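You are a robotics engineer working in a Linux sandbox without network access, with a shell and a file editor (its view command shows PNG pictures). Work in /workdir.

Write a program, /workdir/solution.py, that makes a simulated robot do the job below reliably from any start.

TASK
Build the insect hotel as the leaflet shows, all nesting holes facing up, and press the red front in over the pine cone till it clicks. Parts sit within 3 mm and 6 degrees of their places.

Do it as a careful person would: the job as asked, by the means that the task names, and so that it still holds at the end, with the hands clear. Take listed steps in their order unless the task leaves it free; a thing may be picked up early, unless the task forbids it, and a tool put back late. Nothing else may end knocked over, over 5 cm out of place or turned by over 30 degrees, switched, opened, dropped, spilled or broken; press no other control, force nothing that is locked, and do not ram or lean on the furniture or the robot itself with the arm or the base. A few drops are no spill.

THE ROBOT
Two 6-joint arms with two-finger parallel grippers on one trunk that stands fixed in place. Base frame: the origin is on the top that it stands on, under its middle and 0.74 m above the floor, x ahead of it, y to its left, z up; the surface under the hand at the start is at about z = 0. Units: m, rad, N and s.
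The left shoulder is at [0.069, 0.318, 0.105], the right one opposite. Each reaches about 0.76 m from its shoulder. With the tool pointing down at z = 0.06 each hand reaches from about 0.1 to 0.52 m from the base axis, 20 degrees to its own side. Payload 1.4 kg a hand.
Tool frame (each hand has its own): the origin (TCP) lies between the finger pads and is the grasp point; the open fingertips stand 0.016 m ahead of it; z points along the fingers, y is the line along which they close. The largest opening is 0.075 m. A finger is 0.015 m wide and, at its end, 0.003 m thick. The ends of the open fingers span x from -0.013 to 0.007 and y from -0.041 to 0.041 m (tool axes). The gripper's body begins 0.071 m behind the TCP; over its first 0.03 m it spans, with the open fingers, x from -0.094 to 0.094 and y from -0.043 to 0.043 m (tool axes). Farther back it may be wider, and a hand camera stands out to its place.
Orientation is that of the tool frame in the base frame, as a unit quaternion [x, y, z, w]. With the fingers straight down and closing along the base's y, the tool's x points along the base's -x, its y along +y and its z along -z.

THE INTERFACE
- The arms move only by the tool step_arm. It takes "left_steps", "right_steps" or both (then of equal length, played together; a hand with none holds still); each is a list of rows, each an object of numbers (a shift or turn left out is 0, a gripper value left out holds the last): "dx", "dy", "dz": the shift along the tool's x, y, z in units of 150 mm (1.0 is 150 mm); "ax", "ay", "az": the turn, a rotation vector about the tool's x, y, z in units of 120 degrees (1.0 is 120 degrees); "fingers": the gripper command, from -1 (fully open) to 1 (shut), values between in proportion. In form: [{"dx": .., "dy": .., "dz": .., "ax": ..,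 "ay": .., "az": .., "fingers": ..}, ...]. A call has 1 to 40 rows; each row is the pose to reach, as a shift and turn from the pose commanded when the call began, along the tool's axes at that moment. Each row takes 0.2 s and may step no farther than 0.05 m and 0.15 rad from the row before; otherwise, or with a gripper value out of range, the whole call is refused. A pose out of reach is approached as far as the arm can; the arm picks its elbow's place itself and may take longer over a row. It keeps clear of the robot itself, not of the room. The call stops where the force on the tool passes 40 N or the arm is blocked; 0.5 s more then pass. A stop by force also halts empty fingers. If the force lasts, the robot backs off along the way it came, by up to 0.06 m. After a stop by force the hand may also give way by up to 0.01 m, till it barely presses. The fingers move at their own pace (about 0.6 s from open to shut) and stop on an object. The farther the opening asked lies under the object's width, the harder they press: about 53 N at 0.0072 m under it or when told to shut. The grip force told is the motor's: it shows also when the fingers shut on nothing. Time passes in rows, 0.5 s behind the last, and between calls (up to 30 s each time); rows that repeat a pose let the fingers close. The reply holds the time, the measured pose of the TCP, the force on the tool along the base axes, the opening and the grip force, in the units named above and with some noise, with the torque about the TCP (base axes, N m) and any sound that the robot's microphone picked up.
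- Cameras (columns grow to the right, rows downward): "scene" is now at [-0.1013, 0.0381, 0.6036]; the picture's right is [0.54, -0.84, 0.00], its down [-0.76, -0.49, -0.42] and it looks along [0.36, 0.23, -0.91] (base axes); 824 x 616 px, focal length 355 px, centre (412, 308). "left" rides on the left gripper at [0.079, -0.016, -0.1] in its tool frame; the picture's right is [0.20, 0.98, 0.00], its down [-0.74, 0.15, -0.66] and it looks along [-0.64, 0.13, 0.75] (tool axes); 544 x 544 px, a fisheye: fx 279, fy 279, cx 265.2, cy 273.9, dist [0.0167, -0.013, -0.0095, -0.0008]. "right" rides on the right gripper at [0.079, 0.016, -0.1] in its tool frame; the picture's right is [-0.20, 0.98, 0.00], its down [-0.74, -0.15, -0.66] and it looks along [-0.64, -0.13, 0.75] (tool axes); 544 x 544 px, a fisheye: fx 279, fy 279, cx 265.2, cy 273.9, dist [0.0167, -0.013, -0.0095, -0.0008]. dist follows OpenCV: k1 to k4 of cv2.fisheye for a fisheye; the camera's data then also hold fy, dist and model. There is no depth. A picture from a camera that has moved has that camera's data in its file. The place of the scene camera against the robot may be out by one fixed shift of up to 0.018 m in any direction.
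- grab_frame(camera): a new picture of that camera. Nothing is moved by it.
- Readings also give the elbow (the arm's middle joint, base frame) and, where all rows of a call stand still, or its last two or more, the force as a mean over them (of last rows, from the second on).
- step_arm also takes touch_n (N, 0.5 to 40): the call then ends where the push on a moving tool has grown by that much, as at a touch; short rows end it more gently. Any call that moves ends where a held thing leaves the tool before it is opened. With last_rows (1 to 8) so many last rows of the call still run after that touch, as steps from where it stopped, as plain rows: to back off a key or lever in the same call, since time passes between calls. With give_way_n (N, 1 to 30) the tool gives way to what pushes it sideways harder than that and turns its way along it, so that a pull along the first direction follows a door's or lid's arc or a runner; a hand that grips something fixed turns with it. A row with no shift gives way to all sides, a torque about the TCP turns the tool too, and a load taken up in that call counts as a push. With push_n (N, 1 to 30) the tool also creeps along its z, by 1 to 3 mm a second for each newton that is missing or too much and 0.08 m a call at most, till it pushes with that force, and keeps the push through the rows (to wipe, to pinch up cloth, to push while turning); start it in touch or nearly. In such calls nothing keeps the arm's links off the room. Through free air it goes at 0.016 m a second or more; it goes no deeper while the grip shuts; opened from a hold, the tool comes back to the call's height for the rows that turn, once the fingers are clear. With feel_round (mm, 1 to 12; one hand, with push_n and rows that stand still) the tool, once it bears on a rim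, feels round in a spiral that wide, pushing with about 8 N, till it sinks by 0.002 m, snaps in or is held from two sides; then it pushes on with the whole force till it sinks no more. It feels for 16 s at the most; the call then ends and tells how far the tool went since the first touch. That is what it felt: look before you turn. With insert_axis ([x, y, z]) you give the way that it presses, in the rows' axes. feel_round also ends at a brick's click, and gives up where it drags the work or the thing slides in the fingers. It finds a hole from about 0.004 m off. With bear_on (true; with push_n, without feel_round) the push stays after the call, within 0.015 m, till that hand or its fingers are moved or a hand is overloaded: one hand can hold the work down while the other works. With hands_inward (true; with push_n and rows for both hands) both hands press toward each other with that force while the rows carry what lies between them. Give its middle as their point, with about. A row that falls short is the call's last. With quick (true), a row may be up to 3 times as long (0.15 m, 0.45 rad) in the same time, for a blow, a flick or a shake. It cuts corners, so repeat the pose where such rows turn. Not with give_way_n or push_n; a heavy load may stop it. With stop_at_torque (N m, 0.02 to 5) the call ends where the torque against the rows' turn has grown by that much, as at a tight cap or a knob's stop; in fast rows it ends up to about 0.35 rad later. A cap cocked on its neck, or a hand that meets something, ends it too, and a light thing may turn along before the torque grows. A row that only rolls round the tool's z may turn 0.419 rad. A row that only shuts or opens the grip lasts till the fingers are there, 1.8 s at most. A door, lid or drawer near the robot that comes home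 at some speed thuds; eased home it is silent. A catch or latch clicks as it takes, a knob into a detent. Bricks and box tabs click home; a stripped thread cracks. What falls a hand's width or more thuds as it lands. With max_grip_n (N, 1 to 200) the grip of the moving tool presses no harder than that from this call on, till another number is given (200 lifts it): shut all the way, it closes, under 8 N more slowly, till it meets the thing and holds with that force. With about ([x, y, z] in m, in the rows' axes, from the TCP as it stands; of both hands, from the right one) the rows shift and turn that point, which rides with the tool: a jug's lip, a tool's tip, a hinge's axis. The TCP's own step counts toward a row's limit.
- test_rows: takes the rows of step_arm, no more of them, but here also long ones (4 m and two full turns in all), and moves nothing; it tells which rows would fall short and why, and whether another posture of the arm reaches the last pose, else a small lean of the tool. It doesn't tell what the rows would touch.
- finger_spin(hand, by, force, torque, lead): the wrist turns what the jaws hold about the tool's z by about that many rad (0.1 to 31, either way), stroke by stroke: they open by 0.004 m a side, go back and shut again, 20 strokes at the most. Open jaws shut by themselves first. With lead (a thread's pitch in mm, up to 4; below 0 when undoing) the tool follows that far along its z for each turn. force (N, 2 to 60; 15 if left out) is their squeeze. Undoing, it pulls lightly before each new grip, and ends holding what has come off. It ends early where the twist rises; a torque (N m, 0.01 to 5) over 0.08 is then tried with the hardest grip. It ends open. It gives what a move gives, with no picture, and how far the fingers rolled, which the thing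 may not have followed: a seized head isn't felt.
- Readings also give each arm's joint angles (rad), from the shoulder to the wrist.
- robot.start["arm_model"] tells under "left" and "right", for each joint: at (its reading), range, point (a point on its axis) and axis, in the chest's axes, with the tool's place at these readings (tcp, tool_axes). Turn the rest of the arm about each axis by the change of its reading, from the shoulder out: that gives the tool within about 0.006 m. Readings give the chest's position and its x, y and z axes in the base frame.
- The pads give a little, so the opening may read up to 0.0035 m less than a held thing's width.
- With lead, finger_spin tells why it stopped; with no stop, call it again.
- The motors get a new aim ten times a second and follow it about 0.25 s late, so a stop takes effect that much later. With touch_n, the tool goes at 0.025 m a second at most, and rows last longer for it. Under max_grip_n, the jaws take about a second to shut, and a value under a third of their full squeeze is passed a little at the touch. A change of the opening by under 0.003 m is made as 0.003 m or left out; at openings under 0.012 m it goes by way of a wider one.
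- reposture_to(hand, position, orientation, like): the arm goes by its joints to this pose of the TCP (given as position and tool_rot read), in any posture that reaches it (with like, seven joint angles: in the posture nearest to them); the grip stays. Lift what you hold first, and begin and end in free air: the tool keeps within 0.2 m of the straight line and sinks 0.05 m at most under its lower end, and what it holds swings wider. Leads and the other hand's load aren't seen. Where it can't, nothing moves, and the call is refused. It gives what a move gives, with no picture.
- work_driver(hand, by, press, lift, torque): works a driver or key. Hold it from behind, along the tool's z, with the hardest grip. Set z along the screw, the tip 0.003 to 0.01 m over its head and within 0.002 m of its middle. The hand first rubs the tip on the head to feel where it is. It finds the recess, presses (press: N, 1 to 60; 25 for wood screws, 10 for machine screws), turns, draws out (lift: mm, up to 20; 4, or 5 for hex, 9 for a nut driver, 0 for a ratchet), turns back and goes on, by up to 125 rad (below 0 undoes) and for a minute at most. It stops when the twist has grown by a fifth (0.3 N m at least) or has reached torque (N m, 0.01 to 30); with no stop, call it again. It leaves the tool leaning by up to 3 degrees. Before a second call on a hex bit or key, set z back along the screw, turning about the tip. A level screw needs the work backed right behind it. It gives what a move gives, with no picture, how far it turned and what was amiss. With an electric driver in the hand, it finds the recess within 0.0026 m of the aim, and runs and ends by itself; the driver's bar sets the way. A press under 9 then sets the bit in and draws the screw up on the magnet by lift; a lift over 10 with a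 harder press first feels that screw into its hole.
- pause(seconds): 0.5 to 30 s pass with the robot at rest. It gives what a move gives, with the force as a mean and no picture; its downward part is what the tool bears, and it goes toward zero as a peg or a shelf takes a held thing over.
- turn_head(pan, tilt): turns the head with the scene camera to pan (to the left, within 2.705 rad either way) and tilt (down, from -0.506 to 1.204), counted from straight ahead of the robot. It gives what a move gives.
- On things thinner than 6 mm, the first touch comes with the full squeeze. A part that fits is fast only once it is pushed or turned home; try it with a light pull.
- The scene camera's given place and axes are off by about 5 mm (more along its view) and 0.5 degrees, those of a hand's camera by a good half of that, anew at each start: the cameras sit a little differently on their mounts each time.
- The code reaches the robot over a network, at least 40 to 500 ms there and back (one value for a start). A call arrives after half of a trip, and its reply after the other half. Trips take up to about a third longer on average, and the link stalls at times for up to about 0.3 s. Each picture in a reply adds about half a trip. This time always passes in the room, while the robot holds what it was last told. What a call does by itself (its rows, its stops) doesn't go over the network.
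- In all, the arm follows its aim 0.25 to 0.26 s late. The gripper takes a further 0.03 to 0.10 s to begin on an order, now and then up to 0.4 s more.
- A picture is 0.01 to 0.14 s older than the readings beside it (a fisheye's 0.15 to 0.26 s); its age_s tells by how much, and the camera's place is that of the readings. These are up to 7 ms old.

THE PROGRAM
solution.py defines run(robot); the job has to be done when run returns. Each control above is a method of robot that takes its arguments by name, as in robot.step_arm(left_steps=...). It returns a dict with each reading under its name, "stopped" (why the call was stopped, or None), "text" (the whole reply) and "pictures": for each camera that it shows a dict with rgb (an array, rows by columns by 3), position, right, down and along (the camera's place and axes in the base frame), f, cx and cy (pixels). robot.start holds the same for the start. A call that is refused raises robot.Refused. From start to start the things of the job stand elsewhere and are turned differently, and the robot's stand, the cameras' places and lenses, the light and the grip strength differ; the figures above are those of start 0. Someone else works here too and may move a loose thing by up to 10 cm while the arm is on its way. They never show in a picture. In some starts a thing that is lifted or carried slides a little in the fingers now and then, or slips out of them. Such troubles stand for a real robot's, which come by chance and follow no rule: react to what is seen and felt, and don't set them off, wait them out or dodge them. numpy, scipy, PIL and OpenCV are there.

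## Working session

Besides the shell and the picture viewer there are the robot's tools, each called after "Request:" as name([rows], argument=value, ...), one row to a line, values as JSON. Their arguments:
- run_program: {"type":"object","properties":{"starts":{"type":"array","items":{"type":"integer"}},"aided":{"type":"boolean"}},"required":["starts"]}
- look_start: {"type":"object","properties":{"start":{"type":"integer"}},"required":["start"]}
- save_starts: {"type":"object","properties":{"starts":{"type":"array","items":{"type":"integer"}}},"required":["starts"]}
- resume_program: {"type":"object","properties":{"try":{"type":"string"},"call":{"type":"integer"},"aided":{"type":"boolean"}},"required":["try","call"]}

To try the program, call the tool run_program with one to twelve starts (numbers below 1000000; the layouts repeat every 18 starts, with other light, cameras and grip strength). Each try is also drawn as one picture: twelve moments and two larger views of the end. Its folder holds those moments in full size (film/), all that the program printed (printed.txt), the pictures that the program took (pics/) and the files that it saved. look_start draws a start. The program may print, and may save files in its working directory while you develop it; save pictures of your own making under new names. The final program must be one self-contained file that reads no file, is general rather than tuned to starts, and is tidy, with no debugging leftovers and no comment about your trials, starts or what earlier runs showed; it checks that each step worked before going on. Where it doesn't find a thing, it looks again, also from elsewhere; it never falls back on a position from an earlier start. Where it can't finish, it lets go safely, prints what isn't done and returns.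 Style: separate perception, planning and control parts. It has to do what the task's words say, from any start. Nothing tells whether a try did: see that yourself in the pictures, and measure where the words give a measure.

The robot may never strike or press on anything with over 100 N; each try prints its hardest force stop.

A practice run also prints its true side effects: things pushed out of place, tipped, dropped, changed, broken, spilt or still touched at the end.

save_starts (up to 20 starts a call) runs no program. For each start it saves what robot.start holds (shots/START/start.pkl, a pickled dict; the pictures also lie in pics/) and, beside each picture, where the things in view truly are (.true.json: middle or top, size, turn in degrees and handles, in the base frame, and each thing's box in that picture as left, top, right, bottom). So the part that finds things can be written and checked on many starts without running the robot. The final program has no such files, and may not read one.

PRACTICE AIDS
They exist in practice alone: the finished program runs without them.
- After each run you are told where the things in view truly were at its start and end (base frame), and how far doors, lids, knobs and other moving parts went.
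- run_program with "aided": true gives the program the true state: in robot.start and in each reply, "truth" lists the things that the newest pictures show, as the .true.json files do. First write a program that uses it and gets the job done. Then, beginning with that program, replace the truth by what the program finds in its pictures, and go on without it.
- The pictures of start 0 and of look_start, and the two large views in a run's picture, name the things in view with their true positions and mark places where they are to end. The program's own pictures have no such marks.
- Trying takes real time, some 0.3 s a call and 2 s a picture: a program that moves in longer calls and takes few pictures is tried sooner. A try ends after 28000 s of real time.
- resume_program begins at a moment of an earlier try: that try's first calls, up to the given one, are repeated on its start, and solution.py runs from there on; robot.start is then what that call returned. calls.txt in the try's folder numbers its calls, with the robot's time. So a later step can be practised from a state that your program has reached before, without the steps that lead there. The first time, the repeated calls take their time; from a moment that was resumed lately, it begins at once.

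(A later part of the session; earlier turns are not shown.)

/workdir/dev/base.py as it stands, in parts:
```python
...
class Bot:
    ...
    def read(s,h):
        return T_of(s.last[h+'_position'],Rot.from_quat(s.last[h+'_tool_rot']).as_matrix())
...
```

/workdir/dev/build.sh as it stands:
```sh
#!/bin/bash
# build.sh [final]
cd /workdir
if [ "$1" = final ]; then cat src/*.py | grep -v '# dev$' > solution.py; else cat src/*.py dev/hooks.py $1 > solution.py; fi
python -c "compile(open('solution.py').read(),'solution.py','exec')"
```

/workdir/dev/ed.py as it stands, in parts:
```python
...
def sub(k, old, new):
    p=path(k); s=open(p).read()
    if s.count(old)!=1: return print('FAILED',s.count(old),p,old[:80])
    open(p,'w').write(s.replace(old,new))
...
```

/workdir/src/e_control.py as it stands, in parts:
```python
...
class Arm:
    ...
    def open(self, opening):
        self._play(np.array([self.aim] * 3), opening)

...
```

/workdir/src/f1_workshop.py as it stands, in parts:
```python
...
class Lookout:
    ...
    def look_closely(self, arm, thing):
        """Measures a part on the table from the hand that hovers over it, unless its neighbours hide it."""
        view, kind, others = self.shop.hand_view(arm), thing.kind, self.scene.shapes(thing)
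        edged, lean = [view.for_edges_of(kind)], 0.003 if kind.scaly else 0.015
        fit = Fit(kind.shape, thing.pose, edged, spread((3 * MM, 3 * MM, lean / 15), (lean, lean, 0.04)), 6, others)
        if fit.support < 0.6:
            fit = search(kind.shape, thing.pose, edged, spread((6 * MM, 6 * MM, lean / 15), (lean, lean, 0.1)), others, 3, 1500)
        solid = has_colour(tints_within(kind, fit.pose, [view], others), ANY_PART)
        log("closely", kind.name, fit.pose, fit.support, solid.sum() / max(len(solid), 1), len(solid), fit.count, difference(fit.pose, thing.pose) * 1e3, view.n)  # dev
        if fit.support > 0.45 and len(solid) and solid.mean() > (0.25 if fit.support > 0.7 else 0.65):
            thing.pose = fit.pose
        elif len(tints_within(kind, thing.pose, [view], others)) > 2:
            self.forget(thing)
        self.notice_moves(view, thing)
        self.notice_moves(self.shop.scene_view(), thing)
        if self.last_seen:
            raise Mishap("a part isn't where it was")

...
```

```bash
cd /workdir; sed -n 270,333p src/f1_workshop.py; sed -n 1,120p src/f2_builder.py
```

```text
        if fit.support < 0.6:
            fit = search(HOTEL, hotel, [view], np.linalg.inv(doubt + 25 * slide), others)
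        log("hotel", fit.support, fit.count, difference(fit.pose, self.scene.jig) * 1e3, view.n)  # dev
        if fit.support < 0.4:
            raise Mishap("the hotel isn't where it was")
        self.scene.move_hotel(level_pose(*fit.pose[:2, 3], 0, yaw_of(fit.pose)))
        return fit.pose

    def placed_by_the_hotel(self, views):
        """Copies of the views that show the hotel, each with the pose that follows from it. The last one is measured now."""
        for view in views[-1:]:
            with contextlib.suppress(Mishap):
                view.in_hotel = inverse(self.look_at_hotel(view)) @ view.pose
        placed = [copy.copy(view) for view in views if view.in_hotel is not None]
        for view in placed:
            view.pose = self.scene.hotel @ view.in_hotel
        return placed

    def look_into_hotel(self, thing, views):
        """The pose of a part that was put in, or None if it isn't there. While it seems amiss, more views are added."""
        kind = thing.kind
        for more in (False, True, True):
            if more:
                self.look_anew(apply(thing.pose, [0, 0, kind.top]), views)
            placed, others = self.placed_by_the_hotel(views), self.scene.shapes(thing)
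            fit = Fit(kind.shape, thing.pose, placed, spread(2 * MM, 0.03), 6, others)
            if fit.support < 0.55 and placed:
                wider = search(kind.shape, thing.pose, placed, spread(5 * MM, 0.09), others)
                fit = wider if wider.support > fit.support + 0.1 else fit
            log("SEATED", kind.name, fit.support, difference(fit.pose, thing.pose) * 1e3, true_state(thing), views[-1].n)  # dev
            holes = shows_marks(kind, fit.pose, placed, others) if kind.shape.on_hole.any() else 1
            log("  holes", holes)  # dev
            if fit.support > 0.55 and holes >= 1 and self.scene.sits_well(thing, fit.pose):
                break
        return fit.pose @ (UPSIDE_DOWN if holes <= -1 else UPRIGHT) if fit.support > 0.35 else None

    def look_down_on_cone(self, thing):
        """The pose of the cone in its pocket, or None if it isn't there. If it shows no rings, it is taken to be lying."""
        views, scales = [], []

        def steepness(eyes):
            sights, repeats = eyes - thing.position, sum(np.linalg.norm(eyes - view.eye, axis=1) < 0.04 for view in views)
            return 8 * unit(sights)[:, 2] - 2 * np.linalg.norm(sights, axis=1) - 0.3 * repeats

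        for _ in range(3):
            views += self.look_at(thing.position, steepness, (0.15, 0.24), BEFORE_THE_FINGERS)
            for view in self.placed_by_the_hotel(views[-1:]):
                pose, clearness = centre_cone(view, thing.pose, self.scene.shapes(thing))
                scales.append(looks_scaly(tints_within(CONE, pose, [view], self.scene.shapes(thing))).sum() / len(CONE.inside))
                log("CONE", clearness, scales[-1], difference(inverse(self.scene.hotel) @ pose, thing.seat.pose)[:2] * 1e3, true_state(thing), view.n)  # dev
                if clearness > 0.13 and scales[-1] > 0.5:
                    return pose
        return None if scales and max(scales) < 0.25 else thing.pose @ CONE.rests[1]

    def misplaced_parts(self):
        """A last look at the hotel: the parts that don't sit well. The hidden ones count as they were last seen."""
        views, misplaced = [], []
        self.look_anew(apply(self.scene.hotel, [0.02, 0, 0.07]), views)
        for thing in [thing for thing in self.scene.things if thing.seat]:
            is_hidden = thing.kind in (CONE, SHORT_DIVIDER, LONG_DIVIDER) or not views
            pose = thing.pose if is_hidden else self.look_into_hotel(thing, views)
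            if pose is None or not self.scene.sits_well(thing, pose):
                misplaced.append(thing)
        return misplaced


class Builder:
    """Takes the parts and puts them into the hotel."""

    def __init__(self, shop, lookout):
        self.shop, self.lookout, self.scene = shop, lookout, shop.scene
        self.goal, self.regrips = None, 0

    def build(self):
        """Fills the seats in their order, trying anew after each mishap."""
        legs = collections.Counter()
        while self.scene.empty_seats():
            seat = self.scene.empty_seats()[0]
            legs[seat] += 1
            if legs[seat] > 18:
                raise Mishap(f"every try with the {seat.kind.name} went wrong")
            leg = self.plan(seat)
            try:
                if leg.station is None:
                    self.pick(leg)
                    self.insert(leg, seat)
                elif leg.width:
                    self.pick(leg)
                    self.put_down(leg.arm, leg.station @ leg.symmetry)
                else:
                    self.shove(leg)
            except Mishap as mishap:
                log("MISHAP", mishap)  # dev
                self.recover(leg.arm)
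                if isinstance(mishap, Jam):
                    self.check_neighbours(seat)

    def plan(self, seat):
        """The next leg toward filling the seat. Where there is none, it looks for the parts anew."""
        kind = seat.kind
        for _ in range(3):
            with contextlib.suppress(Mishap):
                if self.lookout.last_seen or not self.scene.loose(kind):
                    self.lookout.survey()
                leg = self.scene.loose(kind) and self.next_leg(seat)
                if leg:
                    log("LEG", leg.thing.kind.name, leg.arm.hand, leg.thing.pose, "grasp", leg.thing.pose @ leg.grasp, "to", leg.station)  # dev
                    return leg
            log("MISHAP no plan for", kind.name)  # dev
            for thing in self.scene.loose(kind):
                self.lookout.forget(thing)
        raise Mishap(f"no {kind.name} is to be found within reach")

    def next_leg(self, seat):
        strays = [thing for thing in self.scene.loose() if self.scene.is_at_the_hotel(thing)]
        for stray in strays:
            leg = stray.kind is not seat.kind and stray.troubles < 6 and self.planner(stray.kind).aside(stray, stray.position)
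            if leg:
                return leg
        things = [stray for stray in strays if stray.kind is seat.kind][:1] or self.scene.loose(seat.kind)
        leg = self.planner(seat.kind).toward(seat, things)
        unclear = [thing for thing in ([leg.thing] if leg else things) if not thing.ends_known]
        if unclear and self.lookout.find_ends(unclear[0]):
            return self.next_leg(seat)
        if unclear:
            leg = self.planner(seat.kind).aside(unclear[0], unclear[0].position)
        if seat.kind is CONE and things[0].pose[2, 2] < 0.9 and (not leg or leg.station is None):
            leg = self.set_cone_aside(things[0])
        leg = leg or self.make_room(things)
        if not leg and np.ptp(things[0].corners[:, 2]) < 45 * MM and not seat.kind.round:
            leg = self.planner(seat.kind).shove(things[0])
        return leg

    def planner(self, kind):
        return Planner(self.scene, self.shop.arms, self.shop.obstacles, kind)

    def set_cone_aside(self, thing):
        """A leg that takes the lying cone to a station, or None. If need be, it is taken as the ball that it nearly is."""
        leg = self.planner(CONE).aside(thing, self.scene.hotel[:3, 3])
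        if not leg:
            thing.pose, thing.ends_known = shift(*thing.position), False
            leg = self.planner(CONE).aside(thing, self.scene.hotel[:3, 3])
        return leg

    def make_room(self, things):
        """A leg that takes away the nearest neighbour of things that the hands can't get at, or None."""
        pairs = [(np.linalg.norm(other.position - thing.position), thing, other)
                 for thing, other in itertools.product(things, self.scene.loose()) if other is not thing]
        for distance, thing, other in sorted(pairs, key=lambda pair: pair[0]):
            leg = distance < Planner.ELBOW_ROOM and self.planner(other.kind).aside(other, thing.position)
            if leg:
                return leg
        return None

    def reachable(self, arm, tool, rises):
        """The first of the poses so much higher than this one that the arm reaches."""
        for rise in rises:
            if arm.kinematics.margin(arm.model.angles(shift(z=rise) @ tool)) > 0.01:
                return shift(z=rise) @ tool
        raise Mishap("a pose is out of reach")

    def go_to(self, arm, tool, rises, opening=None):
        self.goal = tool
        self.shop.travel(arm, arm.model.angles(self.reachable(arm, tool, rises)), opening)

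    def approach(self, leg):
        """Measures the part from above and brings the fingers to it. Returns their pose there, and that above."""
        arm, thing = leg.arm, leg.thing
        thing.troubles += 1
        self.go_to(arm, hovering(scooping(thing.pose @ leg.grasp), thing.corners), (0.02, 0.01, 0), leg.opening)
        self.lookout.look_closely(arm, thing)
        tool = scooping(thing.pose @ leg.grasp)
        hover = hovering(tool, thing.corners)
        arm.glide([hover], 6 * MM)
        arm.settle(hover, PINCH[:3, 3], 1.5 * MM)
        arm.glide(shift(z=-5 * MM) @ [drawn_back(tool), tool] if leg.is_scoop else [tool], 5 * MM)
        log("at grasp", difference(arm.tool, tool)[:3] * 1e3, true_state(thing))  # dev
        if gap(arm.tool, tool)[0] > 9 * MM:
            arm.glide([hover], 6 * MM)
            raise Mishap(f"the fingers don't get down to the {thing.kind.name}")
        return tool, hover

    def shove(self, leg):
        """Pushes the part toward its station as long as it gives way. Where it has got to must then be seen."""
```

```bash
cd /workdir; cat dev/hooks.py; cat dev/ed.py; cat dev/final.py; grep -n "closely cone\|closely pine\|forget" runs/040_start264/log.txt | head -30; grep -n "closely cone\|closely pine\|forget" runs/040_start294/log.txt | head -30
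```

```text
import pickle,time,os,traceback,sys
_T0=time.time(); _S=dict(calls=0,views=[],truth={},last=None,n=0)
def _fmt(a):
    if isinstance(a,np.ndarray) and a.shape==(4,4):
        z=a[:3,2]; return '<%.1f %.1f %.1f yaw%.1f lean%.1f,%.1f%s>'%(*(a[:3,3]*1e3),np.degrees(yaw_of(a)),*np.degrees(np.arcsin(np.clip(z[:2],-1,1))),'' if z[2]>.3 else ' LYING' if z[2]>-.3 else ' DOWN')
    if isinstance(a,np.ndarray): return '['+' '.join(('%.1f' if abs(a).max(initial=0)>3.2 else '%.2f')%x for x in a.ravel())+']'
    return '%.3g'%a if isinstance(a,(float,np.floating)) else str(a)
def log(*a):
    with open('log.txt','a') as f: print('%4d %4.0f'%(_S['calls'],time.time()-_T0),*map(_fmt,a),file=f)
def trace_call(arm,n):
    r=arm.reply; x=[f'{k}: {v}' for k,v in r.items() if v and not k.startswith(('left_','right_','left joints','right joints','chest','head','time','text','truth','pictures','stops so far','stopped in'))]
    if x: log('  !',arm.hand,n,*x)
def keep_view(view,cam):
    view.n=_S['n']; _S['n']+=1; view.cam=cam; view.truth=_S['last'].get('truth'); view.call=_S['calls']; _S['views'].append(view); flush_views(18 if view.n<19 else 1)
def flush_views(keep=0):
    os.makedirs('views',exist_ok=True)
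    while len(_S['views'])>keep:
        v=_S['views'].pop(0); d=dict(v.__dict__); d['blockers']=[([s.corners for s in b[0].solids],b[1],b[2]) for b in v.blockers]; d['rgb']=cv2.imencode('.png',v.rgb)[1]; pickle.dump(d,open('views/%03d.pkl'%v.n,'wb'))
class _Rec:
    def __init__(s,r): s.r=r; s.start=r.start; s.Refused=r.Refused
    def __getattr__(s,n):
        def f(**k):
            _S['calls']+=1; r=getattr(s.r,n)(**k); _S['last']=r; return r
        return f
_run=run
def run(robot):
    try: _run(_Rec(robot))
    except BaseException: log(traceback.format_exc()); raise
    finally:
        import resource; flush_views(); log('end cpu',time.process_time(),'MB',resource.getrusage(0).ru_maxrss//1024)
_START=int(os.getcwd().split('start')[-1]) if 'start' in os.getcwd() else 0
_OFF={0:(.35,.25),1:(.4,.2),7:(.4,.2),13:(.4,.2),4:(.4,.1),8:(.4,.1),11:(.4,.1),12:(.4,.1),16:(.4,-.05),10:(.4,-.1),6:(.4,-.2)}.get(_START%18,(.4,0))
PICK={}
def chosen_seats(shop):
    _S['shop']=shop; e=shop.scene.empty_seats; shop.scene.empty_seats=lambda:[s for s in e() if SEATS.index(s) in PICK.get(_START,range(99))]
def true_state(thing):
    T=_S['last'].get('truth') or []; sc=_S['shop'].scene; k=thing.kind
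    H=shift(_OFF[0]-.105,_OFF[1]+.02); mid=(k.shape.corners.min(0)+k.shape.corners.max(0))/2
    p=apply(H@inverse(sc.jig)@thing.pose,mid); c=[t for t in T if t['name']==k.name or k is FRONT and t['name']=='gable front']
    if not c: return ''
    b=min(c,key=lambda t:np.linalg.norm(t['centre']-p)); h=[t for t in T if t['name']=='insect hotel case']
    return 'TRUE-believed %s tilt %s %s'%(_fmt((b['centre']-p)*1e3),b['tilt'],h and (_fmt((h[0]['centre']-H[:3,3])*1e3),h[0].get('turn',h[0].get('yaw'))))
def STEPWISE(seat): return False
import glob
def path(k): return k if '/' in k else glob.glob('/workdir/src/%s_*.py'%k.rstrip('_'))[0]
def sub(k, old, new):
    p=path(k); s=open(p).read()
    if s.count(old)!=1: return print('FAILED',s.count(old),p,old[:80])
    open(p,'w').write(s.replace(old,new))
def between(k, a, b, new):
    p=path(k); s=open(p).read()
    if s.count(a)!=1 or (b and b not in s[s.index(a)+1:]): return print('FAILED',s.count(a),p,a[:80])
    i=s.index(a); j=s.index(b,i+1) if b else len(s); open(p,'w').write(s[:i]+new+s[j:])
exec(open('/workdir/dev/lib.py').read())
# final.py RUN : last hand pictures that show the hotel, rectified to a common look
def proj(j,P):
    R=np.array([j['right'],j['down'],j['along']]); c=(P-np.array(j['position']))@R.T
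    if 'dist' in j and j['dist']:
        r=np.linalg.norm(c[...,:2],axis=-1)+1e-9; th=np.arctan2(r,c[...,2]); k=j['dist']; t=th*(1+k[0]*th**2+k[1]*th**4+k[2]*th**6+k[3]*th**8)
        u=c[...,:2]/r[...,None]*t[...,None]
    else: u=c[...,:2]/c[...,2:]
    return u*[j['f'],j.get('fy',j['f'])]+[j['cx'],j['cy']]
def rect(f,H,S=480):
    j=json.load(open(f[:-4]+'.json')); im=cv2.imread(f); e=np.array(j['position']); m=apply(H,[.045,0,.07]); z=unit(m-e)
    up=np.array([1.,0,0]); x=unit(np.cross(z,up)); y=np.cross(z,x); g=np.linspace(-.15,.15,S)
    P=m+g[None,:,None]*x+g[:,None,None]*y; u=proj(j,P).astype(np.float32)
    o=cv2.remap(im,u[...,0],u[...,1],cv2.INTER_CUBIC); o=(255*np.clip(o/np.percentile(o,99),0,1)**.8).astype(np.uint8); return o
ims=[]
for d in sorted(glob.glob('/workdir/runs/%s'%(sys.argv[1] if '_' in sys.argv[1] else sys.argv[1]+'_start*')),key=lambda d:int(d.split('start')[-1])):
    s=int(d.split('start')[-1]); fs=sorted([f for f in glob.glob(d+'/pics/*.png') if 'scene' not in f],key=lambda f:int(os.path.basename(f).split('_')[0]))
    k=int(sys.argv[2]) if len(sys.argv)>2 else 1
    o=rect(fs[-k],true_hotel(s)); cv2.putText(o,'%d %s'%(s,os.path.basename(fs[-k])),(4,16),0,.55,(0,255,255),1); ims.append(o)
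sheet(ims,4)
102:  76  301 closely pine cone <444.6 268.6 32.8 yaw0.4 lean-0.1,0.0> 0.0416 0 24 50 [-4.3 -6.2 0.0 0.0 -0.0 6.3] 27
103:  76  301 forget pine cone <448.9 274.8 32.8 yaw-0.0 lean-0.0,0.0>
136:  99  374 closely pine cone <410.0 250.3 33.4 yaw0.5 lean-0.1,0.0> 0.726 1 15 44 [0.8 -0.1 0.0 -0.3 0.2 8.5] 35
140: 107  386 forget pine cone <494.2 289.0 65.7 yaw60.1 lean-9.1,0.4>
219: 171  577 closely pine cone <506.1 292.1 23.5 yaw-0.5 lean-0.0,-0.0> 0.339 0.967 30 73 [3.5 -4.8 0.0 0.0 -0.0 -7.9] 62
220: 171  577 forget pine cone <502.6 296.9 23.5 yaw0.0 lean0.0,0.0>
131:  74  380 closely pine cone <456.0 27.4 31.6 yaw-0.5 lean-0.1,-0.0> 0.757 1 19 46 [1.3 1.6 -0.0 -0.1 0.0 -8.7] 27
135:  84  398 forget pine cone <493.5 -249.3 66.4 yaw-10.0 lean-9.1,-1.0>
171: 106  473 closely pine cone <506.0 -248.9 20.6 yaw1.3 lean0.0,0.0> 0.444 0.9 30 72 [2.0 -2.0 -0.0 -0.2 0.3 22.2] 36
172: 106  473 forget pine cone <504.0 -246.9 20.6 yaw-0.0 lean0.0,0.0>
208: 129  544 closely pine cone <505.0 -248.4 20.7 yaw1.7 lean0.0,0.0> 0.417 0.933 30 72 [1.1 -1.5 -0.0 -0.1 0.2 29.6] 44
209: 129  544 forget pine cone <503.9 -246.9 20.7 yaw-0.0 lean0.0,0.0>
245: 152  611 closely pine cone <505.8 -249.1 20.2 yaw-0.3 lean-0.0,0.0> 0.449 0.933 30 74 [1.9 -1.5 -0.0 -0.0 0.1 -5.3] 52
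246: 152  611 forget pine cone <503.9 -247.6 20.2 yaw0.0 lean-0.0,0.0>
338: 235  826 closely pine cone <504.5 -248.6 20.8 yaw-1.5 lean0.0,0.0> 0.437 0.967 30 73 [1.5 -2.0 -0.0 -0.2 0.3 -25.5] 84
339: 235  826 forget pine cone <503.1 -246.6 20.8 yaw-0.0 lean0.0,0.0>
375: 258  891 closely pine cone <504.6 -248.5 20.7 yaw2.4 lean-0.0,-0.0> 0.44 0.933 30 72 [0.9 -1.2 0.0 -0.1 0.2 41.5] 92
376: 258  891 forget pine cone <503.7 -247.3 20.7 yaw-0.0 lean-0.0,-0.0>
499: 361 1156 closely pine cone <503.9 -248.8 20.1 yaw-3.2 lean0.1,0.0> 0.473 0.967 30 73 [-0.0 -1.9 0.0 -0.1 0.1 -56.3] 133
```

```bash
cd /workdir; python - <<'E'
exec(open('/workdir/dev/ed.py').read())
sub('f1','''        if fit.support > 0.45 and len(solid) and solid.mean() > (0.25 if fit.support > 0.7 else 0.65):
''','''        needs = [(0.7, 0.25), (0.45, 0.65)] + [(0.3, 0.85)] * kind.scaly
        if len(solid) and any(fit.support > outline and solid.mean() > colour for outline, colour in needs):
''')
E
cat src/b_kit.py
```

```text
# =============================================================================
# The shapes of the gripper and of the kit, in millimetres
# =============================================================================

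SIDES = (1, -1)
FULL_OPENING = 75 * MM
PINCH = shift(-1 * MM, 0, 8 * MM)
FINGERTIPS = MM * np.array([(7.5, 0, 16), (-8, 0, 16)])


def finger_solids(opening, sections):
    """Both fingers from their cross-sections: (z, front x, back x, inner y, outer y)."""
    half = opening / 2 / MM
    return [Solid(MM * np.array([(x, side * (half + y), z) for z, front, back, inner, outer in pair
                                 for x in (front, back) for y in (inner, outer)]))
            for side in SIDES for pair in zip(sections, sections[1:])]


FINGER_LOOKS = [(12.5, 7.5, -8, 0, 1.9), (-13.8, 7.5, -27.9, 0.1, 6.4), (-48.5, 7.5, -54, 1.7, 20.6)]
FINGER_BULK = [(16, 7.5, -8, 0, 2.5), (-12, 7.5, -36, 0, 6.5), (-56, 7.5, -92, 0, 24)]
FINGER_RAIL = Shape([box((-100, 10), (-70, 70), (-90, -54))], spacing=1)
PALM = box((-97, 7), (-43, 43), (-100, -56))
CAMERA_BOX = Solid(MM * np.array([(x, y, z) for x, z in ((77, -100), (93, -84), (108, -98), (92, -115))
                                  for y in (-38, 38)]))
CAMERA_BRACKET = box((-15, 92), (-20, 20), (-125, -105))
ARM_LINKS = [(joint, Shape([box(*sizes)], spacing=1)) for joint, sizes in (
    (1, ((-60, 35), (-48, 48), (-105, 35))), (2, ((-32, 32), (-45, 45), (-264, 35))),
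    (3, ((-285, -150), (-56, 56), (-100, 35))), (3, ((-275, 35), (-42, 42), (-45, 35))),
    (4, ((-45, 105), (-38, 38), (-38, 74))))]
CAMERA_MAST = Shape([CAMERA_BOX, CAMERA_BRACKET], spacing=1)


@functools.lru_cache(maxsize=None)
def gripper_shape(opening):
    """What of the gripper stands in the way of its own camera."""
    return Shape(finger_solids(opening, FINGER_BULK) + [box((-100, 10), (-70, 70), (-200, -54))], spacing=1)


MAT_TOP, FLOOR, RIM, APEX, GABLE_BASE = 12, 20, 72, 158.1, 67
ROOF_WALL, DOVETAIL = 14.2, 74.2


def along_roof(side, from_apex, inward):
    """A point of the hotel's left (1) or right (-1) roof wall."""
    return APEX - (from_apex + inward) / 2 ** 0.5, side * (from_apex - inward) / 2 ** 0.5


def hotel_shape():
    """The frame. Its origin lies on the table under the middle of its box, x points to the gable."""
    walls, length, inner_apex = (FLOOR, RIM), (APEX - GABLE_BASE) * 2 ** 0.5, APEX - ROOF_WALL * 2 ** 0.5
    solids = [prism([(-67, -91), (-67, 91), (67, 91), (67, -91), (APEX, 0)], MAT_TOP, FLOOR),
              prism([(126, inner_apex - 126), (126, 126 - inner_apex), (inner_apex, 0)], 13, 66),
              prism([(APEX, 0), (APEX + 6.4, 6.4), (APEX + 6.4, -6.4), (APEX + 12.8, 0)], MAT_TOP, 91.5)]
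    for side in SIDES:
        solids += [box((59 * side, 67 * side), (-91, 91), walls), box((-59, 59), (83 * side, 91 * side), walls),
                   prism([(67, 40 * side), (67, (inner_apex - 67) * side), (inner_apex - 40, 40 * side)], 13, 66)]
        for half in SIDES:
            solids += [box((55 * side, 66 * side), (5 * half, 90 * half), walls),
                       box((5 * half, 66 * half), (79 * side, 90 * side), walls)]
        for outline in ([(7, 7), (ROOF_WALL, ROOF_WALL), (length - ROOF_WALL, ROOF_WALL), (length - 7, 7)],
                        [(0, 0), (7, 7), (DOVETAIL - 13.5, 7), (DOVETAIL - 10, 0)],
                        [(length, 0), (length - 7, 7), (DOVETAIL + 13.5, 7), (DOVETAIL + 10, 0)]):
            solids.append(prism([along_roof(side, *point) for point in outline], *walls))
    return Shape(solids)


def tray_shape():
    """The mat with the hotel's jig, the tube rack and the stands for the boards, in the jig's axes."""
    solids = [box((-84, 195), (-400, 400), (0, MAT_TOP)), box((-78.5, -68.5), (-79, 79), (MAT_TOP, 24))]
    solids += [box(xs, (149, 371), (MAT_TOP, 19)) for xs in ((-71, -63), (-37, -3), (23, 31))]
    solids += [box((-70, 30), ys, (MAT_TOP, 19)) for ys in ((149, 157), (183, 217), (243, 277), (303, 337), (363, 371))]
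    for side in SIDES:
        solids.append(box((-64, 15), (92.5 * side, 102.5 * side), (MAT_TOP, 24)))
        solids += [box(xs, (y + 5.3 * side, y + 15.3 * side), (MAT_TOP, 23))
                   for xs in ((53, 72), (138, 157)) for y in (-165, -225, -290, -355)]
    return Shape(solids, spacing=5 * MM)


HOTEL, TRAY = hotel_shape(), tray_shape()
HOTEL_IN_JIG = Shape(HOTEL.solids + TRAY.solids, spacing=4 * MM)
HOTEL_BULK = Shape([prism(HOTEL.solids[0].corners[::2, :2] / MM, 0, RIM)], spacing=1)
HOTEL_COLOUR, KEY_COLOUR, SCALES_COLOUR, ANY_PART = (29, 47, 0.22), (12, 50, 0.2), (-5, 30, 0.18), (-16, 190, 0.2)
WORK_AREA = np.array([(-0.2, 0.2), (-0.545, 0.5)])
BACKDROP = [box((244 + 0.42 * height, 600), (-700, 700), (0, height + 20)) for height in range(0, 330, 20)]

UPRIGHT, ON_ITS_SIDE, ON_ITS_FACE, UPSIDE_DOWN = np.eye(4), turn(1, np.pi / 2), turn(0, np.pi / 2), turn(0, np.pi)


class Kind:
    """A sort of part. In its own axes z is up as it sits in the hotel.

    `colour` is a range of hue (degrees) and the least saturation, `turns` the number of its
    symmetries about z, `rests` the ways it can lie, the likely ones first. Each of its `grips` is a closing axis,
    the width across it, the point to pinch, a cost and the number of turns of the hand; the tool may
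    come from any side. It is carried with a light `squeeze`, so that it isn't flung if it slips.
    `clarity` is the share of its outline that a picture should confirm.
    """

    def __init__(self, name, shape, colour, turns, rests, grips, weight=0.3, squeeze=10, clarity=0.65, scaly=False,
                 first_pitch=0, marks=None, marked_face=(0, 0, 1), lookalikes=(UPRIGHT, UPSIDE_DOWN)):
        self.name, self.shape, self.colour, self.rests, self.squeeze = name, shape, colour, rests, squeeze
        self.weight, self.clarity, self.round = weight, clarity, turns > 2
        self.symmetries = turn(2, np.arange(turns) * 2 * np.pi / turns)
        self.bottom, self.top = shape.corners[:, 2].min(), shape.corners[:, 2].max()
        points = np.random.default_rng(0).uniform(shape.corners.min(axis=0), shape.corners.max(axis=0), (4000, 3))
        points = points[shape.distance(points) < -2.2 * MM]
        self.inside = points[spread_out(points, 0, 30)]
        self.scaly, self.marks = scaly, marks and [MM * np.array(points) for points in marks]
        self.marked_face, self.lookalikes = marked_face, np.array(lookalikes)
        pitches = np.arange(first_pitch, 360, 10) * DEG
        closing = {0: turn(2, np.pi / 2), 1: np.eye(4), 2: turn(0, np.pi / 2)}
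        grasps = [(make_pose(MM * np.array(point)) @ closing[axis] @ turn(2, yaw) @ turn(1, np.pi - pitch) @ inverse(PINCH),
                   width * MM, cost)
                  for axis, width, point, cost, yaws in grips
                  for yaw in np.arange(yaws) * 2 * np.pi / yaws for pitch in pitches]
        points = np.vstack([shape.points, points[:800]])
        grasps = [grasp for grasp in grasps if self._fits_the_hand(points, *grasp[:2])]
        self.grasps, self.widths, self.grasp_costs = (np.array(column) for column in zip(*grasps))
        behind_the_pads = [(20 * MM * side, 0, -5 * MM) for side in SIDES]
        self.at_thin_edge = (self.widths < 9 * MM) & (shape.distance(apply(self.grasps, behind_the_pads)) > 0).all(axis=1)

    def period(self, rest):
        """The turn about the vertical after which the part, resting so, has the same outline."""
        return 2 * np.pi / len(self.symmetries) if abs(rest[2, 2]) > 0.5 else np.pi * (1 if len(self.shape.solids) == 1 else 2)

    def mismatch(self, poses, reference):
        """Roughly how far the part's outline in these poses lies from that in the reference pose."""
        distance, angle = gap(poses, reference)
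        return distance + self.shape.radius * angle

    def _fits_the_hand(self, points, grasp, width):
        points = apply(inverse(grasp), points)
        off_axis = (grasp @ PINCH)[0, 3]
        if self.round and off_axis > MM and grasp[0, 2] > -0.6:
            return False
        return (min(solid.distance(points).min() for solid in (PALM, CAMERA_BOX)) > 8 * MM
                and gripper_shape(round(width + 2 * MM, 3)).distance(points).min() > 0)


def block_shape(xs, ys, holes):
    return Shape([box((-xs / 2, xs / 2), (-ys / 2, ys / 2), (-34, 34))], holes)


def divider_kind(name, length, notch):
    """A divider with its notch in the upper (1) or the lower (-1) half."""
    solids = [box((-length / 2, length / 2), (-4.7, 4.7), (-26 * notch, 0))]
    solids += [box((5 * side, length / 2 * side), (-4.7, 4.7), (0, 26 * notch)) for side in SIDES]
    grips = [(1, 9.4, (x, 0, 10), abs(x) / 60, 1) for x in ((-20, 20, -42, 42) if notch > 0 else (0, -55, 55))]
    grips += [(2, 52, (x * side, 7, 0), x / 20, 2) for x in (20, length / 2 - 14) for side in SIDES]
    return Kind(name, Shape(solids), (24, 48, 0.17), 2, [UPRIGHT, ON_ITS_FACE, ON_ITS_SIDE], grips, squeeze=14)


def front_shape():
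    slots = [(-20, -40, 40), (-9, 13, 34.8), (-9, -34.8, -13), (16.8, -10.8, 10.8)]
    return Shape([prism([(-29, -70), (-29, 70), (41, 0)], -2, 2), prism([(-21, -51), (-21, 51), (30, 0)], -4.7, 0),
                  turned_body([(8, 2), (8, 18)], sides=16)] + [box((x - 1.8, x + 1.8), ys, (0, 2.05)) for x, *ys in slots])


def board_shape():
    return Shape([box((-72.5, 72.5), (-4.3, 4.3), (-39.5, 39.5)),
                  prism([(-9.75, -4.3), (9.75, -4.3), (-13.25, -11.3), (13.25, -11.3)], -31.5, 20)])


BLOCK_HOLES = [(x * side, -5.5 * side, 34, radius) for side in SIDES
               for x, radius in ((-17, 2.6), (-4, 3.6), (8, 2.1), (18, 1.7))]
BRICK_HOLES = [(11.6 * (i - 1.5), 11.6 * (j - 2.5), 34, 2.75) for i in range(4) for j in range(6)]

TUBE = Kind("bamboo tube", Shape([turned_body([(11.8, -34), (11.8, 34)])], [(0, 0, 34, 6.8)]),
            (39, 64, 0.27), 24, [UPRIGHT, ON_ITS_SIDE],
            [(1, 24, (0, 0, 28), 0, 1)] + [(1, 24, (x, 0, 23 * end), x * x / 60, 2) for x in (4, 7) for end in SIDES]
            + [(2, 68, (2, 0, 0), 2, 2)], squeeze=8,
            marks=[[(radius * np.cos(a), radius * np.sin(a), 34) for a in np.arange(12) * 30 * DEG] for radius in (2, 9)])
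BLOCK = Kind("drilled block", block_shape(49, 24, BLOCK_HOLES), (21, 36, 0.27), 2, [UPRIGHT, ON_ITS_SIDE, ON_ITS_FACE],
             [(0, 49, (0, 0, 28), 0, 1), (1, 24, (0, 0, 28), 0, 1)] + [(0, 49, (0, 4, z), 0.3, 2) for z in (22, -22)]
             + [(1, 24, (12 * side, 0, z), 0.4, 1) for side in SIDES for z in (22, -18)] + [(2, 68, (0, 4, 0), 1, 2)],
             marks=[[hole[:3] for hole in BLOCK_HOLES if hole[3] > 2.5], [(x, 0, 34) for x in (-21, -11, 11, 21)]])
BRICK = Kind("nesting brick", block_shape(49, 73, BRICK_HOLES), (10, 23, 0.3), 2, [UPRIGHT, ON_ITS_SIDE, ON_ITS_FACE],
             [(0, 49, (0, 0, 27), 0, 1), (0, 49, (0, 0, 14), 0.3, 1), (2, 68, (0, 0, 0), 1, 2)]
             + [(0, 49, (0, 16 * side, 16), 0.4, 1) for side in SIDES],
             marks=[[hole[:3] for hole in BRICK_HOLES], [(11.6 * i, 11.6 * j, 34) for i in range(-1, 2) for j in range(-2, 3)]],
             lookalikes=turn(0, np.arange(4) * np.pi / 2), weight=3.2, squeeze=30)
BUNDLE = Kind("reed bundle", Shape([turned_body([(23.5, -34), (23.5, 34)])]), (35, 58, 0.25), 24,
              [UPRIGHT, ON_ITS_SIDE], [(1, 47.5, (0, 0, 27), 0, 1), (1, 47.5, (0, 0, -15), 0.3, 1)], clarity=0.43)
CONE = Kind("pine cone",
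            Shape([turned_body([(10, -20.5), (19.3, -14), (21, -4), (18.3, 6), (13.3, 15), (7.7, 20.5)], sides=16)]),
            (10, 38, 0.18), 24, [UPRIGHT, turn(1, 73 * DEG), turn(1, 113 * DEG)], [(1, 41, (-2.5, 0, 2), 0, 1)],
            scaly=True, first_pitch=8)
CONE_RADIUS, ROOM_FOR_FINGERS = 19.5 * MM, 93.8 * MM
SHORT_DIVIDER, LONG_DIVIDER = divider_kind("short divider", 117, 1), divider_kind("long divider", 165, -1)
FRONT = Kind("red front", front_shape(), (-16, 9, 0.4), 1, [UPRIGHT], [(1, 16, (0, 0, 15), 0, 12)])
BOARD = Kind("roof board", board_shape(), (80, 185, 0.2), 1,
             [UPRIGHT, ON_ITS_FACE, inverse(ON_ITS_FACE), ON_ITS_SIDE, inverse(ON_ITS_SIDE), UPSIDE_DOWN],
             [(1, 8.6, (x, 0, z), abs(x) / 80, 2) for x, z in ((0, 34), (-35, 28), (35, 28))]
             + [(1, 8.6, (x * side, 0, z), 4, 2) for x, z in ((65, 0), (35, -32)) for side in SIDES]
             + [(0, 26.5, (0, -16, -3), 1, 2), (2, 51.5, (0, -14, -5.75), 1, 2)], squeeze=14, clarity=0.45,
             marks=[[(x, -4.3, 27) for x in (-6, -2, 2, 6)], [(5 * side, -11.3, z) for side in SIDES for z in (-8, 2, 12)]],
             marked_face=(0, -1, 0), lookalikes=(UPRIGHT, turn(2, np.pi), turn(1, np.pi), UPSIDE_DOWN))
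KINDS = [FRONT, BOARD, BRICK, LONG_DIVIDER, SHORT_DIVIDER, BUNDLE, TUBE, BLOCK, CONE]


class Seat:
    """A part's place in the hotel and the way into it.

    The fits are tighter than the arm is exact, so each way in leads a corner of the part (`lead`,
    in the part's axes) into the opening and then slides it along walls or neighbours, against which
    the soft arm gives way. A step of `way` is that corner's shift in x and y, its height over the
    rim, and the part's lean toward x and y and its turn, in degrees. The part ends `depth` under
    the rim; where the fingers find no room it may be let go up to `drop` higher. It may be off by
    `slack` as long as it lacks the neighbours that will push it into place. `hand` is the tool's
    orientation where only one lets the fingers in.
    """

    def __init__(self, kind, x, y, way, lead=None, yaw=0, depth=RIM - FLOOR, drop=0, slack=4.5, hand=None):
        self.kind, self.depth, self.drop, self.slack, self.hand = kind, depth * MM, drop * MM, slack * MM, hand
        self.lead = make_pose(MM * np.array(lead)) if lead else shift(z=kind.bottom)
        self.pose = level_pose(x * MM, y * MM, (RIM - depth) * MM - self.lead[2, 3], yaw * DEG)
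        self.way = np.array([self.step(*step) for step in way])
        self.above = shift(z=20 * MM) @ self.way[0]
        self.home = self.step(way[-1][0] / 2, way[-1][1] / 2, -depth)

    def step(self, x, y, height, lean_x=0, lean_y=0, yaw=0):
        change = [x * MM, y * MM, height * MM + self.depth, -lean_y * DEG, lean_x * DEG, yaw * DEG]
        return self.pose @ nudged(self.lead, change) @ inverse(self.lead)


def divider_seat(kind, length, yaw):
    """One end, turned so that an edge leads, slides along the wall into its groove. Then the other end seeks its own."""
    way = [(9, -4, 4, -7, 0, 10), (9, -4, -5, -7, 0, 10), (-2, -4, -5, -7, 0, 10), (-2, 7, -5, -7, 0, 10),
           (-7, 2, -5, -7, 0, 6), (-7, -3, -5, -6), (-6, 0, -5, 1), (-6, 0, -5, 1, 0, 3.5), (-6, 0, -5, 1, 0, -3.5),
           (-5, 0, -7, 1), (-3, 3 if yaw else -3, -16)]
    return Seat(kind, 0, 0, way, (-length / 2, 0, -26), yaw)


def corner_tube_seat(far, left):
    way = [(-3 * far, -19 * left, 5), (-3 * far, -19 * left, -12), (2 * far, -14 * left, -12),
           (3 * far, 4 * left, -14)]
    return Seat(TUBE, -29.85 + 12.55 * far, 41.85 + 24.75 * left, way, drop=20)


def block_seat(place):
    """Each block but the first comes in along the one before it, with its lower edge against it."""
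    aside, lean = (-5, 3) if place else (5, 0)
    way = [(4, 5, 4, -11, lean), (4, aside, 4, -11, lean), (4, aside, -5, -11, lean), (-7, aside, -5, -11, lean),
           (-5, aside, -15, 0, lean), (-2, -4, -15)]
    return Seat(BLOCK, -29.85, -66.6 + 24.5 * place, way, (-24.5, 0, -34), drop=20)


def board_seat(side):
    """The board finds the roof wall and the ridge post, then its key slides over into the groove."""
    eave = -side
    way = [(4 * eave, 6, 3.5), (-5 * eave, -5, 3.5), (-4 * eave, -5, -4.5, 8 * eave), (10 * eave, -6, -4.5, 8 * eave),
           (9 * eave, -7, -5, 6 * eave, 0, 1.5), (9 * eave, -7, -6, 6 * eave, 0, -1.5), (6 * eave, -5, -9), (0, -3, -16)]
    return Seat(BOARD, *along_roof(side, DOVETAIL, -4.5), way, (13 * eave, -11, -31.5), -90 + 45 * side)


SEATS = [
    divider_seat(SHORT_DIVIDER, 117, 0),
    divider_seat(LONG_DIVIDER, 165, 90),
    *[corner_tube_seat(far, left) for left in SIDES for far in SIDES],
    Seat(TUBE, -42.4, 41.85, [(12.5, 0, 5), (12.5, 0, -12), (-4, 0, -14)], drop=20),
    Seat(TUBE, -17.3, 41.85, [(13, 0, 5), (-5, 0, 5), (-4, 0, -12), (3, 0, -14)], drop=20),
    *[block_seat(place) for place in range(3)],
    Seat(BRICK, 29.85, 41.85,
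         [(4, -4, 4, -12, 9), (4, -4, -6, -12, 9), (-8, 4, -6, -12, 9), (-5, 8, -6, -12, 9), (-7, 7, -8, -3, 2), (-4, 4, -16)],
         (-24.5, 36.5, -34), drop=20),
    Seat(BUNDLE, 29.85, -29.4, [(6, -5, 4, -15), (6, -5, -8, -15), (-4, -5, -8, -15), (-5, -5, -16), (0, 5, -16)],
         (-23.5, 0, -34), drop=20),
    Seat(TUBE, 17.3, -66.6, [(3, -6, 5), (3, 3, 5), (3, 3, -12), (-4, -4, -14)], drop=20),
    Seat(TUBE, 42.4, -66.6, [(6, -6, 5), (5, 6, 5), (-5, 4, 5), (-5, 3, -12), (-4, -4, -13), (3, -4, -14)], drop=20),
    Seat(CONE, 96, 0, [(0, 0, 5), (0, 0, -28)], slack=3, hand=turn(1, 152 * DEG)),
    Seat(FRONT, 96.3, 0, [(-5, 0, 4, 10), (-5, 0, -4, 10), (6, 4, -4, 10), (7, -4, -4, 10), (7, 0, -4, 8),
                          (7, 0, -4, 2, 0, 1.5), (7, 0, -4, -1, 0, -1.5), (4, 0, -5)], (41, 0, -2), depth=3.3),
    board_seat(1),
    board_seat(-1),
]
```

```bash
cd /workdir; cat dev/mock.py | head -80; (timeout 550 python dev/mock.py 3 > /tmp/mock3.txt 2>&1 &) ; timeout 550 python dev/mock.py 7 2>&1 | tail -5; cat /tmp/mock3.txt | tail -5
```

```text
"""mock.py START [extra.py]: runs the dev build against a kinematic stand-in with a crude renderer."""
import sys,os,pickle,glob,shutil
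S=int(sys.argv[1]); EXTRA=[os.path.abspath(a) for a in sys.argv[2:]]
exec(open('/workdir/dev/lib.py').read())
COL={'bamboo tube':(170,150,70),'drilled block':(165,120,75),'nesting brick':(190,110,80),'reed bundle':(150,130,70),'pine cone':(80,55,35),'short divider':(200,170,120),'long divider':(200,170,120),'red front':(150,35,30),'roof board':(40,95,50)}
WOOD=(200,170,115)
class Mock:
    class Refused(Exception): pass
    def __init__(s,n):
        shop=fake_shop(n); s.sc=shop.scene; s.start=shop.robot.start; s.K={a.hand:a.kinematics for a in shop.arms}; s.mount={a.hand:a.model.mount for a in shop.arms}
        s.T={a.hand:a.reading for a in shop.arms}; s.w={h:.075 for h in HANDS}; s.held={h:None for h in HANDS}; s.C=dict(s.T); s.rays={}; s.n=0; s.hook=None
    def reply(s,**k):
        r={'stopped':None,'text':''}
        for h in HANDS: r.update({h+'_position':s.T[h][:3,3].tolist(),h+'_tool_rot':Rotation.from_matrix(s.T[h][:3,:3]).as_quat().tolist(),h+'_width':s.w[h],h+'_wrist_force':[0,0,0],h+'_joint angles':[0]*7})
        return {**r,**k}
    def reposture_to(s,**k): return s.reply()
    def turn_head(s,**k): return s.reply()
    def pause(s,**k): return s.reply()
    def release(s,h):
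        th=s.held[h][0]; s.held[h]=None; sc=s.sc; loc=inverse(sc.hotel)@th.pose
        if HOTEL_BULK.distance(np.append(loc[:2,3],.03))<.012: th.pose[2,3]=[x for x in SEATS if x.kind is th.kind][0].pose[2,3]; th.seat=1
        else: th.pose[2,3]+=sc.ground(th.position)-apply(th.pose,th.kind.shape.corners)[:,2].min()
    def step_arm(s,**k):
        s.n+=1; extra={}
        for h in HANDS:
            rows=k.get(h+'_steps') or []; T0=s.C[h]; assert len(rows)<=40
            for r in rows:
                T=T0@nudged(np.eye(4),[r[a]*f for a,f in zip(('dx','dy','dz','ax','ay','az'),[.15]*3+[120*DEG]*3)]); d,a=gap(T,s.C[h])
                if d>.0501 or a>.1501: raise s.Refused('row too long %s %s'%(d,a))
                s.C[h]=T
                if s.held[h]:
                    K=s.K[h]; q=K.angles(T); T=K.tool(q-K.torques(q,(T@s.held[h][1])[:3,3],[0,0,s.held[h][0].kind.weight])/Arm.STIFFNESS)
                q=s.K[h].angles(T); T=s.K[h].tool(np.clip(s.K[h].angles(s.T[h]),q-Arm.FRICTION,q+Arm.FRICTION))
                if s.held[h]:
                    th=s.held[h][0]; P=T@s.held[h][1]
                    if th.kind is FRONT and P[2,3]<.066 and abs(th.pose[1,3]-s.sc.hotel[1,3])<.03:
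                        T=s.T[h]
                        if P[2,3]<.04: extra['heard']='snap'
                    else: th.pose=P
                s.T[h]=T
                if 'fingers' in r:
                    w=(1-r['fingers'])*.0375
                    if s.held[h] and w>s.w[h]: s.release(h)
                    if not s.held[h]:
                        for th in s.sc.things:
                            ys=np.arange(-s.w[h]/2,s.w[h]/2,.0002); ins=ys[th.kind.shape.distance(apply(inverse(th.pose)@T,np.array([[[-.001,y,z] for z in(.008,.014)] for y in ys]).reshape(-1,2,3))).min(1)<0]
                            if len(ins) and np.ptp(ins)>w: w=np.ptp(ins); s.held[h]=(th,shift(y=-ins.mean())@inverse(T)@th.pose)
                        s.w[h]=w
                pts=apply(T,np.vstack([BODY_PROBES]+[p+np.sign(p[:,1:2])*[0,s.w[h]/2-.01,0] for p in FINGER_PROBES]))
                for sh,p in s.sc.shapes(s.held[h] and s.held[h][0]):
                    if np.linalg.norm(p[:3,3]-T[:3,3])<.3 and not (s.held[h] and s.held[h][0].kind is FRONT):
                        dd=sh.distance(apply(inverse(p),pts)).min()
                        if dd<-.0015: G['log']('HIT',h,p,dd*1e3)
            if rows and s.hook: s.hook(s,h)
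        return s.reply(**extra)
    def grab_frame(s,camera):
        pic=dict(s.start['pictures'][camera]); sc=s.sc
        if camera!='scene': P=s.T[camera]@s.mount[camera]; pic.update(position=P[:3,3],right=P[:3,0],down=P[:3,1],along=P[:3,2])
        v=View(pic); H,W=v.rgb.shape[:2]
        if camera not in s.rays:
            u=(np.dstack(np.meshgrid(np.arange(W),np.arange(H)))-v.centre)/v.focal
            if v.fisheye is None: s.rays[camera]=np.dstack([u,np.ones((H,W))]).astype(np.float32)
            else:
                r=np.linalg.norm(u,axis=2).clip(1e-9); a=np.linspace(0,1.4,500); a=np.interp(r,a*np.polyval([*v.fisheye[::-1],1],a*a),a); s.rays[camera]=np.dstack([u*(np.sin(a)/r)[...,None],np.cos(a)]).astype(np.float32)
        R=s.rays[camera]; img=np.full((H,W,3),180,np.float32); Z=np.full((H,W),9,np.float32)
        items=[(x,sc.jig,(60,62,68) if i==0 else WOOD,()) for i,x in enumerate(TRAY.solids)]+[(x,sc.hotel,WOOD,()) for x in HOTEL.solids]
        items+=[(x,th.pose,WOOD if i==1 and th.kind in(BOARD,FRONT) else (30,8,8) if i>1 and th.kind is FRONT else COL[th.kind.name],th.kind.shape.holes) for th in sc.things for i,x in enumerate(th.kind.shape.solids)]
        items+=[(x,s.T[h],(35,35,38),()) for h in HANDS for x in finger_solids(s.w[h],FINGER_LOOKS)]
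        for so,P,c,holes in items:
            cs=apply(P,so.corners); cs=(cs[:,None]+cs[::1+len(cs)//12]).reshape(-1,3)/2; px=v.project(cs); (x0,y0),(x1,y1)=(px.min(0)-8).clip(0).astype(int),(px.max(0)+8).clip(0).astype(int)
            r=R[y0:y1,x0:x1]
            if not r.size: continue
            M=inverse(P)@v.pose; st=(so.planes[:,:3]@M[:3,3]+so.planes[:,3]).astype(np.float32); sl=r@(so.planes[:,:3]@M[:3,:3]).T.astype(np.float32)
            with np.errstate(all='ignore'): t=-st/sl
            te=np.where(sl<0,t,-1); f=te.argmax(2); te=te.max(2); hit=(te>0)&(te<np.where(sl>=0,t,9).min(2))&(te<Z[y0:y1,x0:x1])
            sh=(.62+.45*(so.planes[:,:3]@P[:3,:3].T@unit(np.array([-.4,.25,1]))))[f[hit]]; q=M[:3,3]+te[hit][:,None]*(r[hit]@M[:3,:3].T)
            for ho in holes: sh[(np.linalg.norm(q[:,:2]-ho[:2],axis=1)<ho[3])&(q[:,2]>ho[2]-2e-4)]=.15
            img[y0:y1,x0:x1][hit]=sh[:,None]*c; Z[y0:y1,x0:x1][hit]=te[hit]
        pic['rgb']=(cv2.GaussianBlur(img,(0,0),.7)+np.random.normal(0,2,img.shape)).clip(0,255).astype(np.uint8)
        return s.reply(pictures={camera:pic})
Not sure that it sits in its place: a pine cone.
mock 7 calls 894 cpu 190 bad [(11, 3), (15, 11)] mishaps 7 hits 31
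```

```bash
cd /workdir; sleep 20; cat /tmp/mock3.txt | tail -5; grep -n "MISHAP\|GAUGE\|CONE\|Trace\|Error" /tmp/mock/m_start7/log.txt | cut -c1-170 | head -40; bash dev/build.sh; tail -3 solution.py | cut -c1-100
```

```text
Not sure that it sits in its place: a pine cone.
mock 3 calls 960 cpu 197 bad [(12, 3), (15, 12)] mishaps 9 hits 30
455: 401  111 GAUGE -4.96 pinch [87.9 0.0 41.8] [0, 0, 0]
460: 417  113 GAUGE -4.84 pinch [88.1 -0.0 42.0] [0, 0, 0]
465: 433  115 GAUGE -4.78 pinch [88.6 0.0 42.2] [0, 0, 0]
470: 445  116 MISHAP the fingers didn't close on the pine cone
490: 470  121 GAUGE -4.87 pinch [88.1 -0.0 41.9] [0, 0, 0]
495: 486  123 GAUGE -4.82 pinch [88.3 0.0 42.1] [0, 0, 0]
500: 498  125 MISHAP the fingers didn't close on the pine cone
520: 523  130 GAUGE -4.87 pinch [88.1 0.0 41.9] [0, 0, 0]
525: 539  132 GAUGE -4.82 pinch [88.0 0.0 42.0] [0, 0, 0]
530: 551  133 MISHAP the fingers didn't close on the pine cone
550: 576  138 GAUGE -4.89 pinch [87.9 -0.0 41.9] [0, 0, 0]
555: 592  140 GAUGE -4.81 pinch [88.3 0.0 42.1] [0, 0, 0]
560: 604  141 MISHAP the fingers didn't close on the pine cone
580: 629  146 GAUGE -4.84 pinch [88.6 -0.0 41.9] [0, 0, 0]
585: 645  148 GAUGE -4.81 pinch [88.6 0.0 42.2] [0, 0, 0]
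590: 657  149 MISHAP the fingers didn't close on the pine cone
610: 682  154 GAUGE -4.88 pinch [87.9 -0.0 41.9] [0, 0, 0]
615: 698  156 GAUGE -4.81 pinch [88.3 0.0 42.1] [0, 0, 0]
620: 710  157 MISHAP the fingers didn't close on the pine cone
640: 735  162 GAUGE -4.84 pinch [88.5 -0.0 41.9] [0, 0, 0]
645: 751  164 GAUGE -4.81 pinch [88.6 0.0 42.2] [0, 0, 0]
650: 763  166 MISHAP the fingers didn't close on the pine cone
670: 788  171 GAUGE -4.88 pinch [87.9 -0.0 41.9] [0, 0, 0]
675: 804  172 GAUGE -4.81 pinch [88.3 0.0 42.1] [0, 0, 0]
706: 811  174 CONE 0.0662 0.867 [-8.4 -3.5]  212
709: 813  176 CONE 0.0659 0.833 [-8.4 5.8]  213
712: 815  177 CONE 0.078 0.8 [-6.3 -2.3]  214
    b=min(c,key=lambda t:np.linalg.norm(t['centre']-p)); h=[t for t in T if t['name']=='insect hotel
    return 'TRUE-believed %s tilt %s %s'%(_fmt((b['centre']-p)*1e3),b['tilt'],h and (_fmt((h[0]['cen
def STEPWISE(seat): return False
```

```bash
cd /workdir; cp -r src bak/src_run041; df -h /workdir | tail -1
```

```text
/dev/vda        252G   19G   63G  24% /
```

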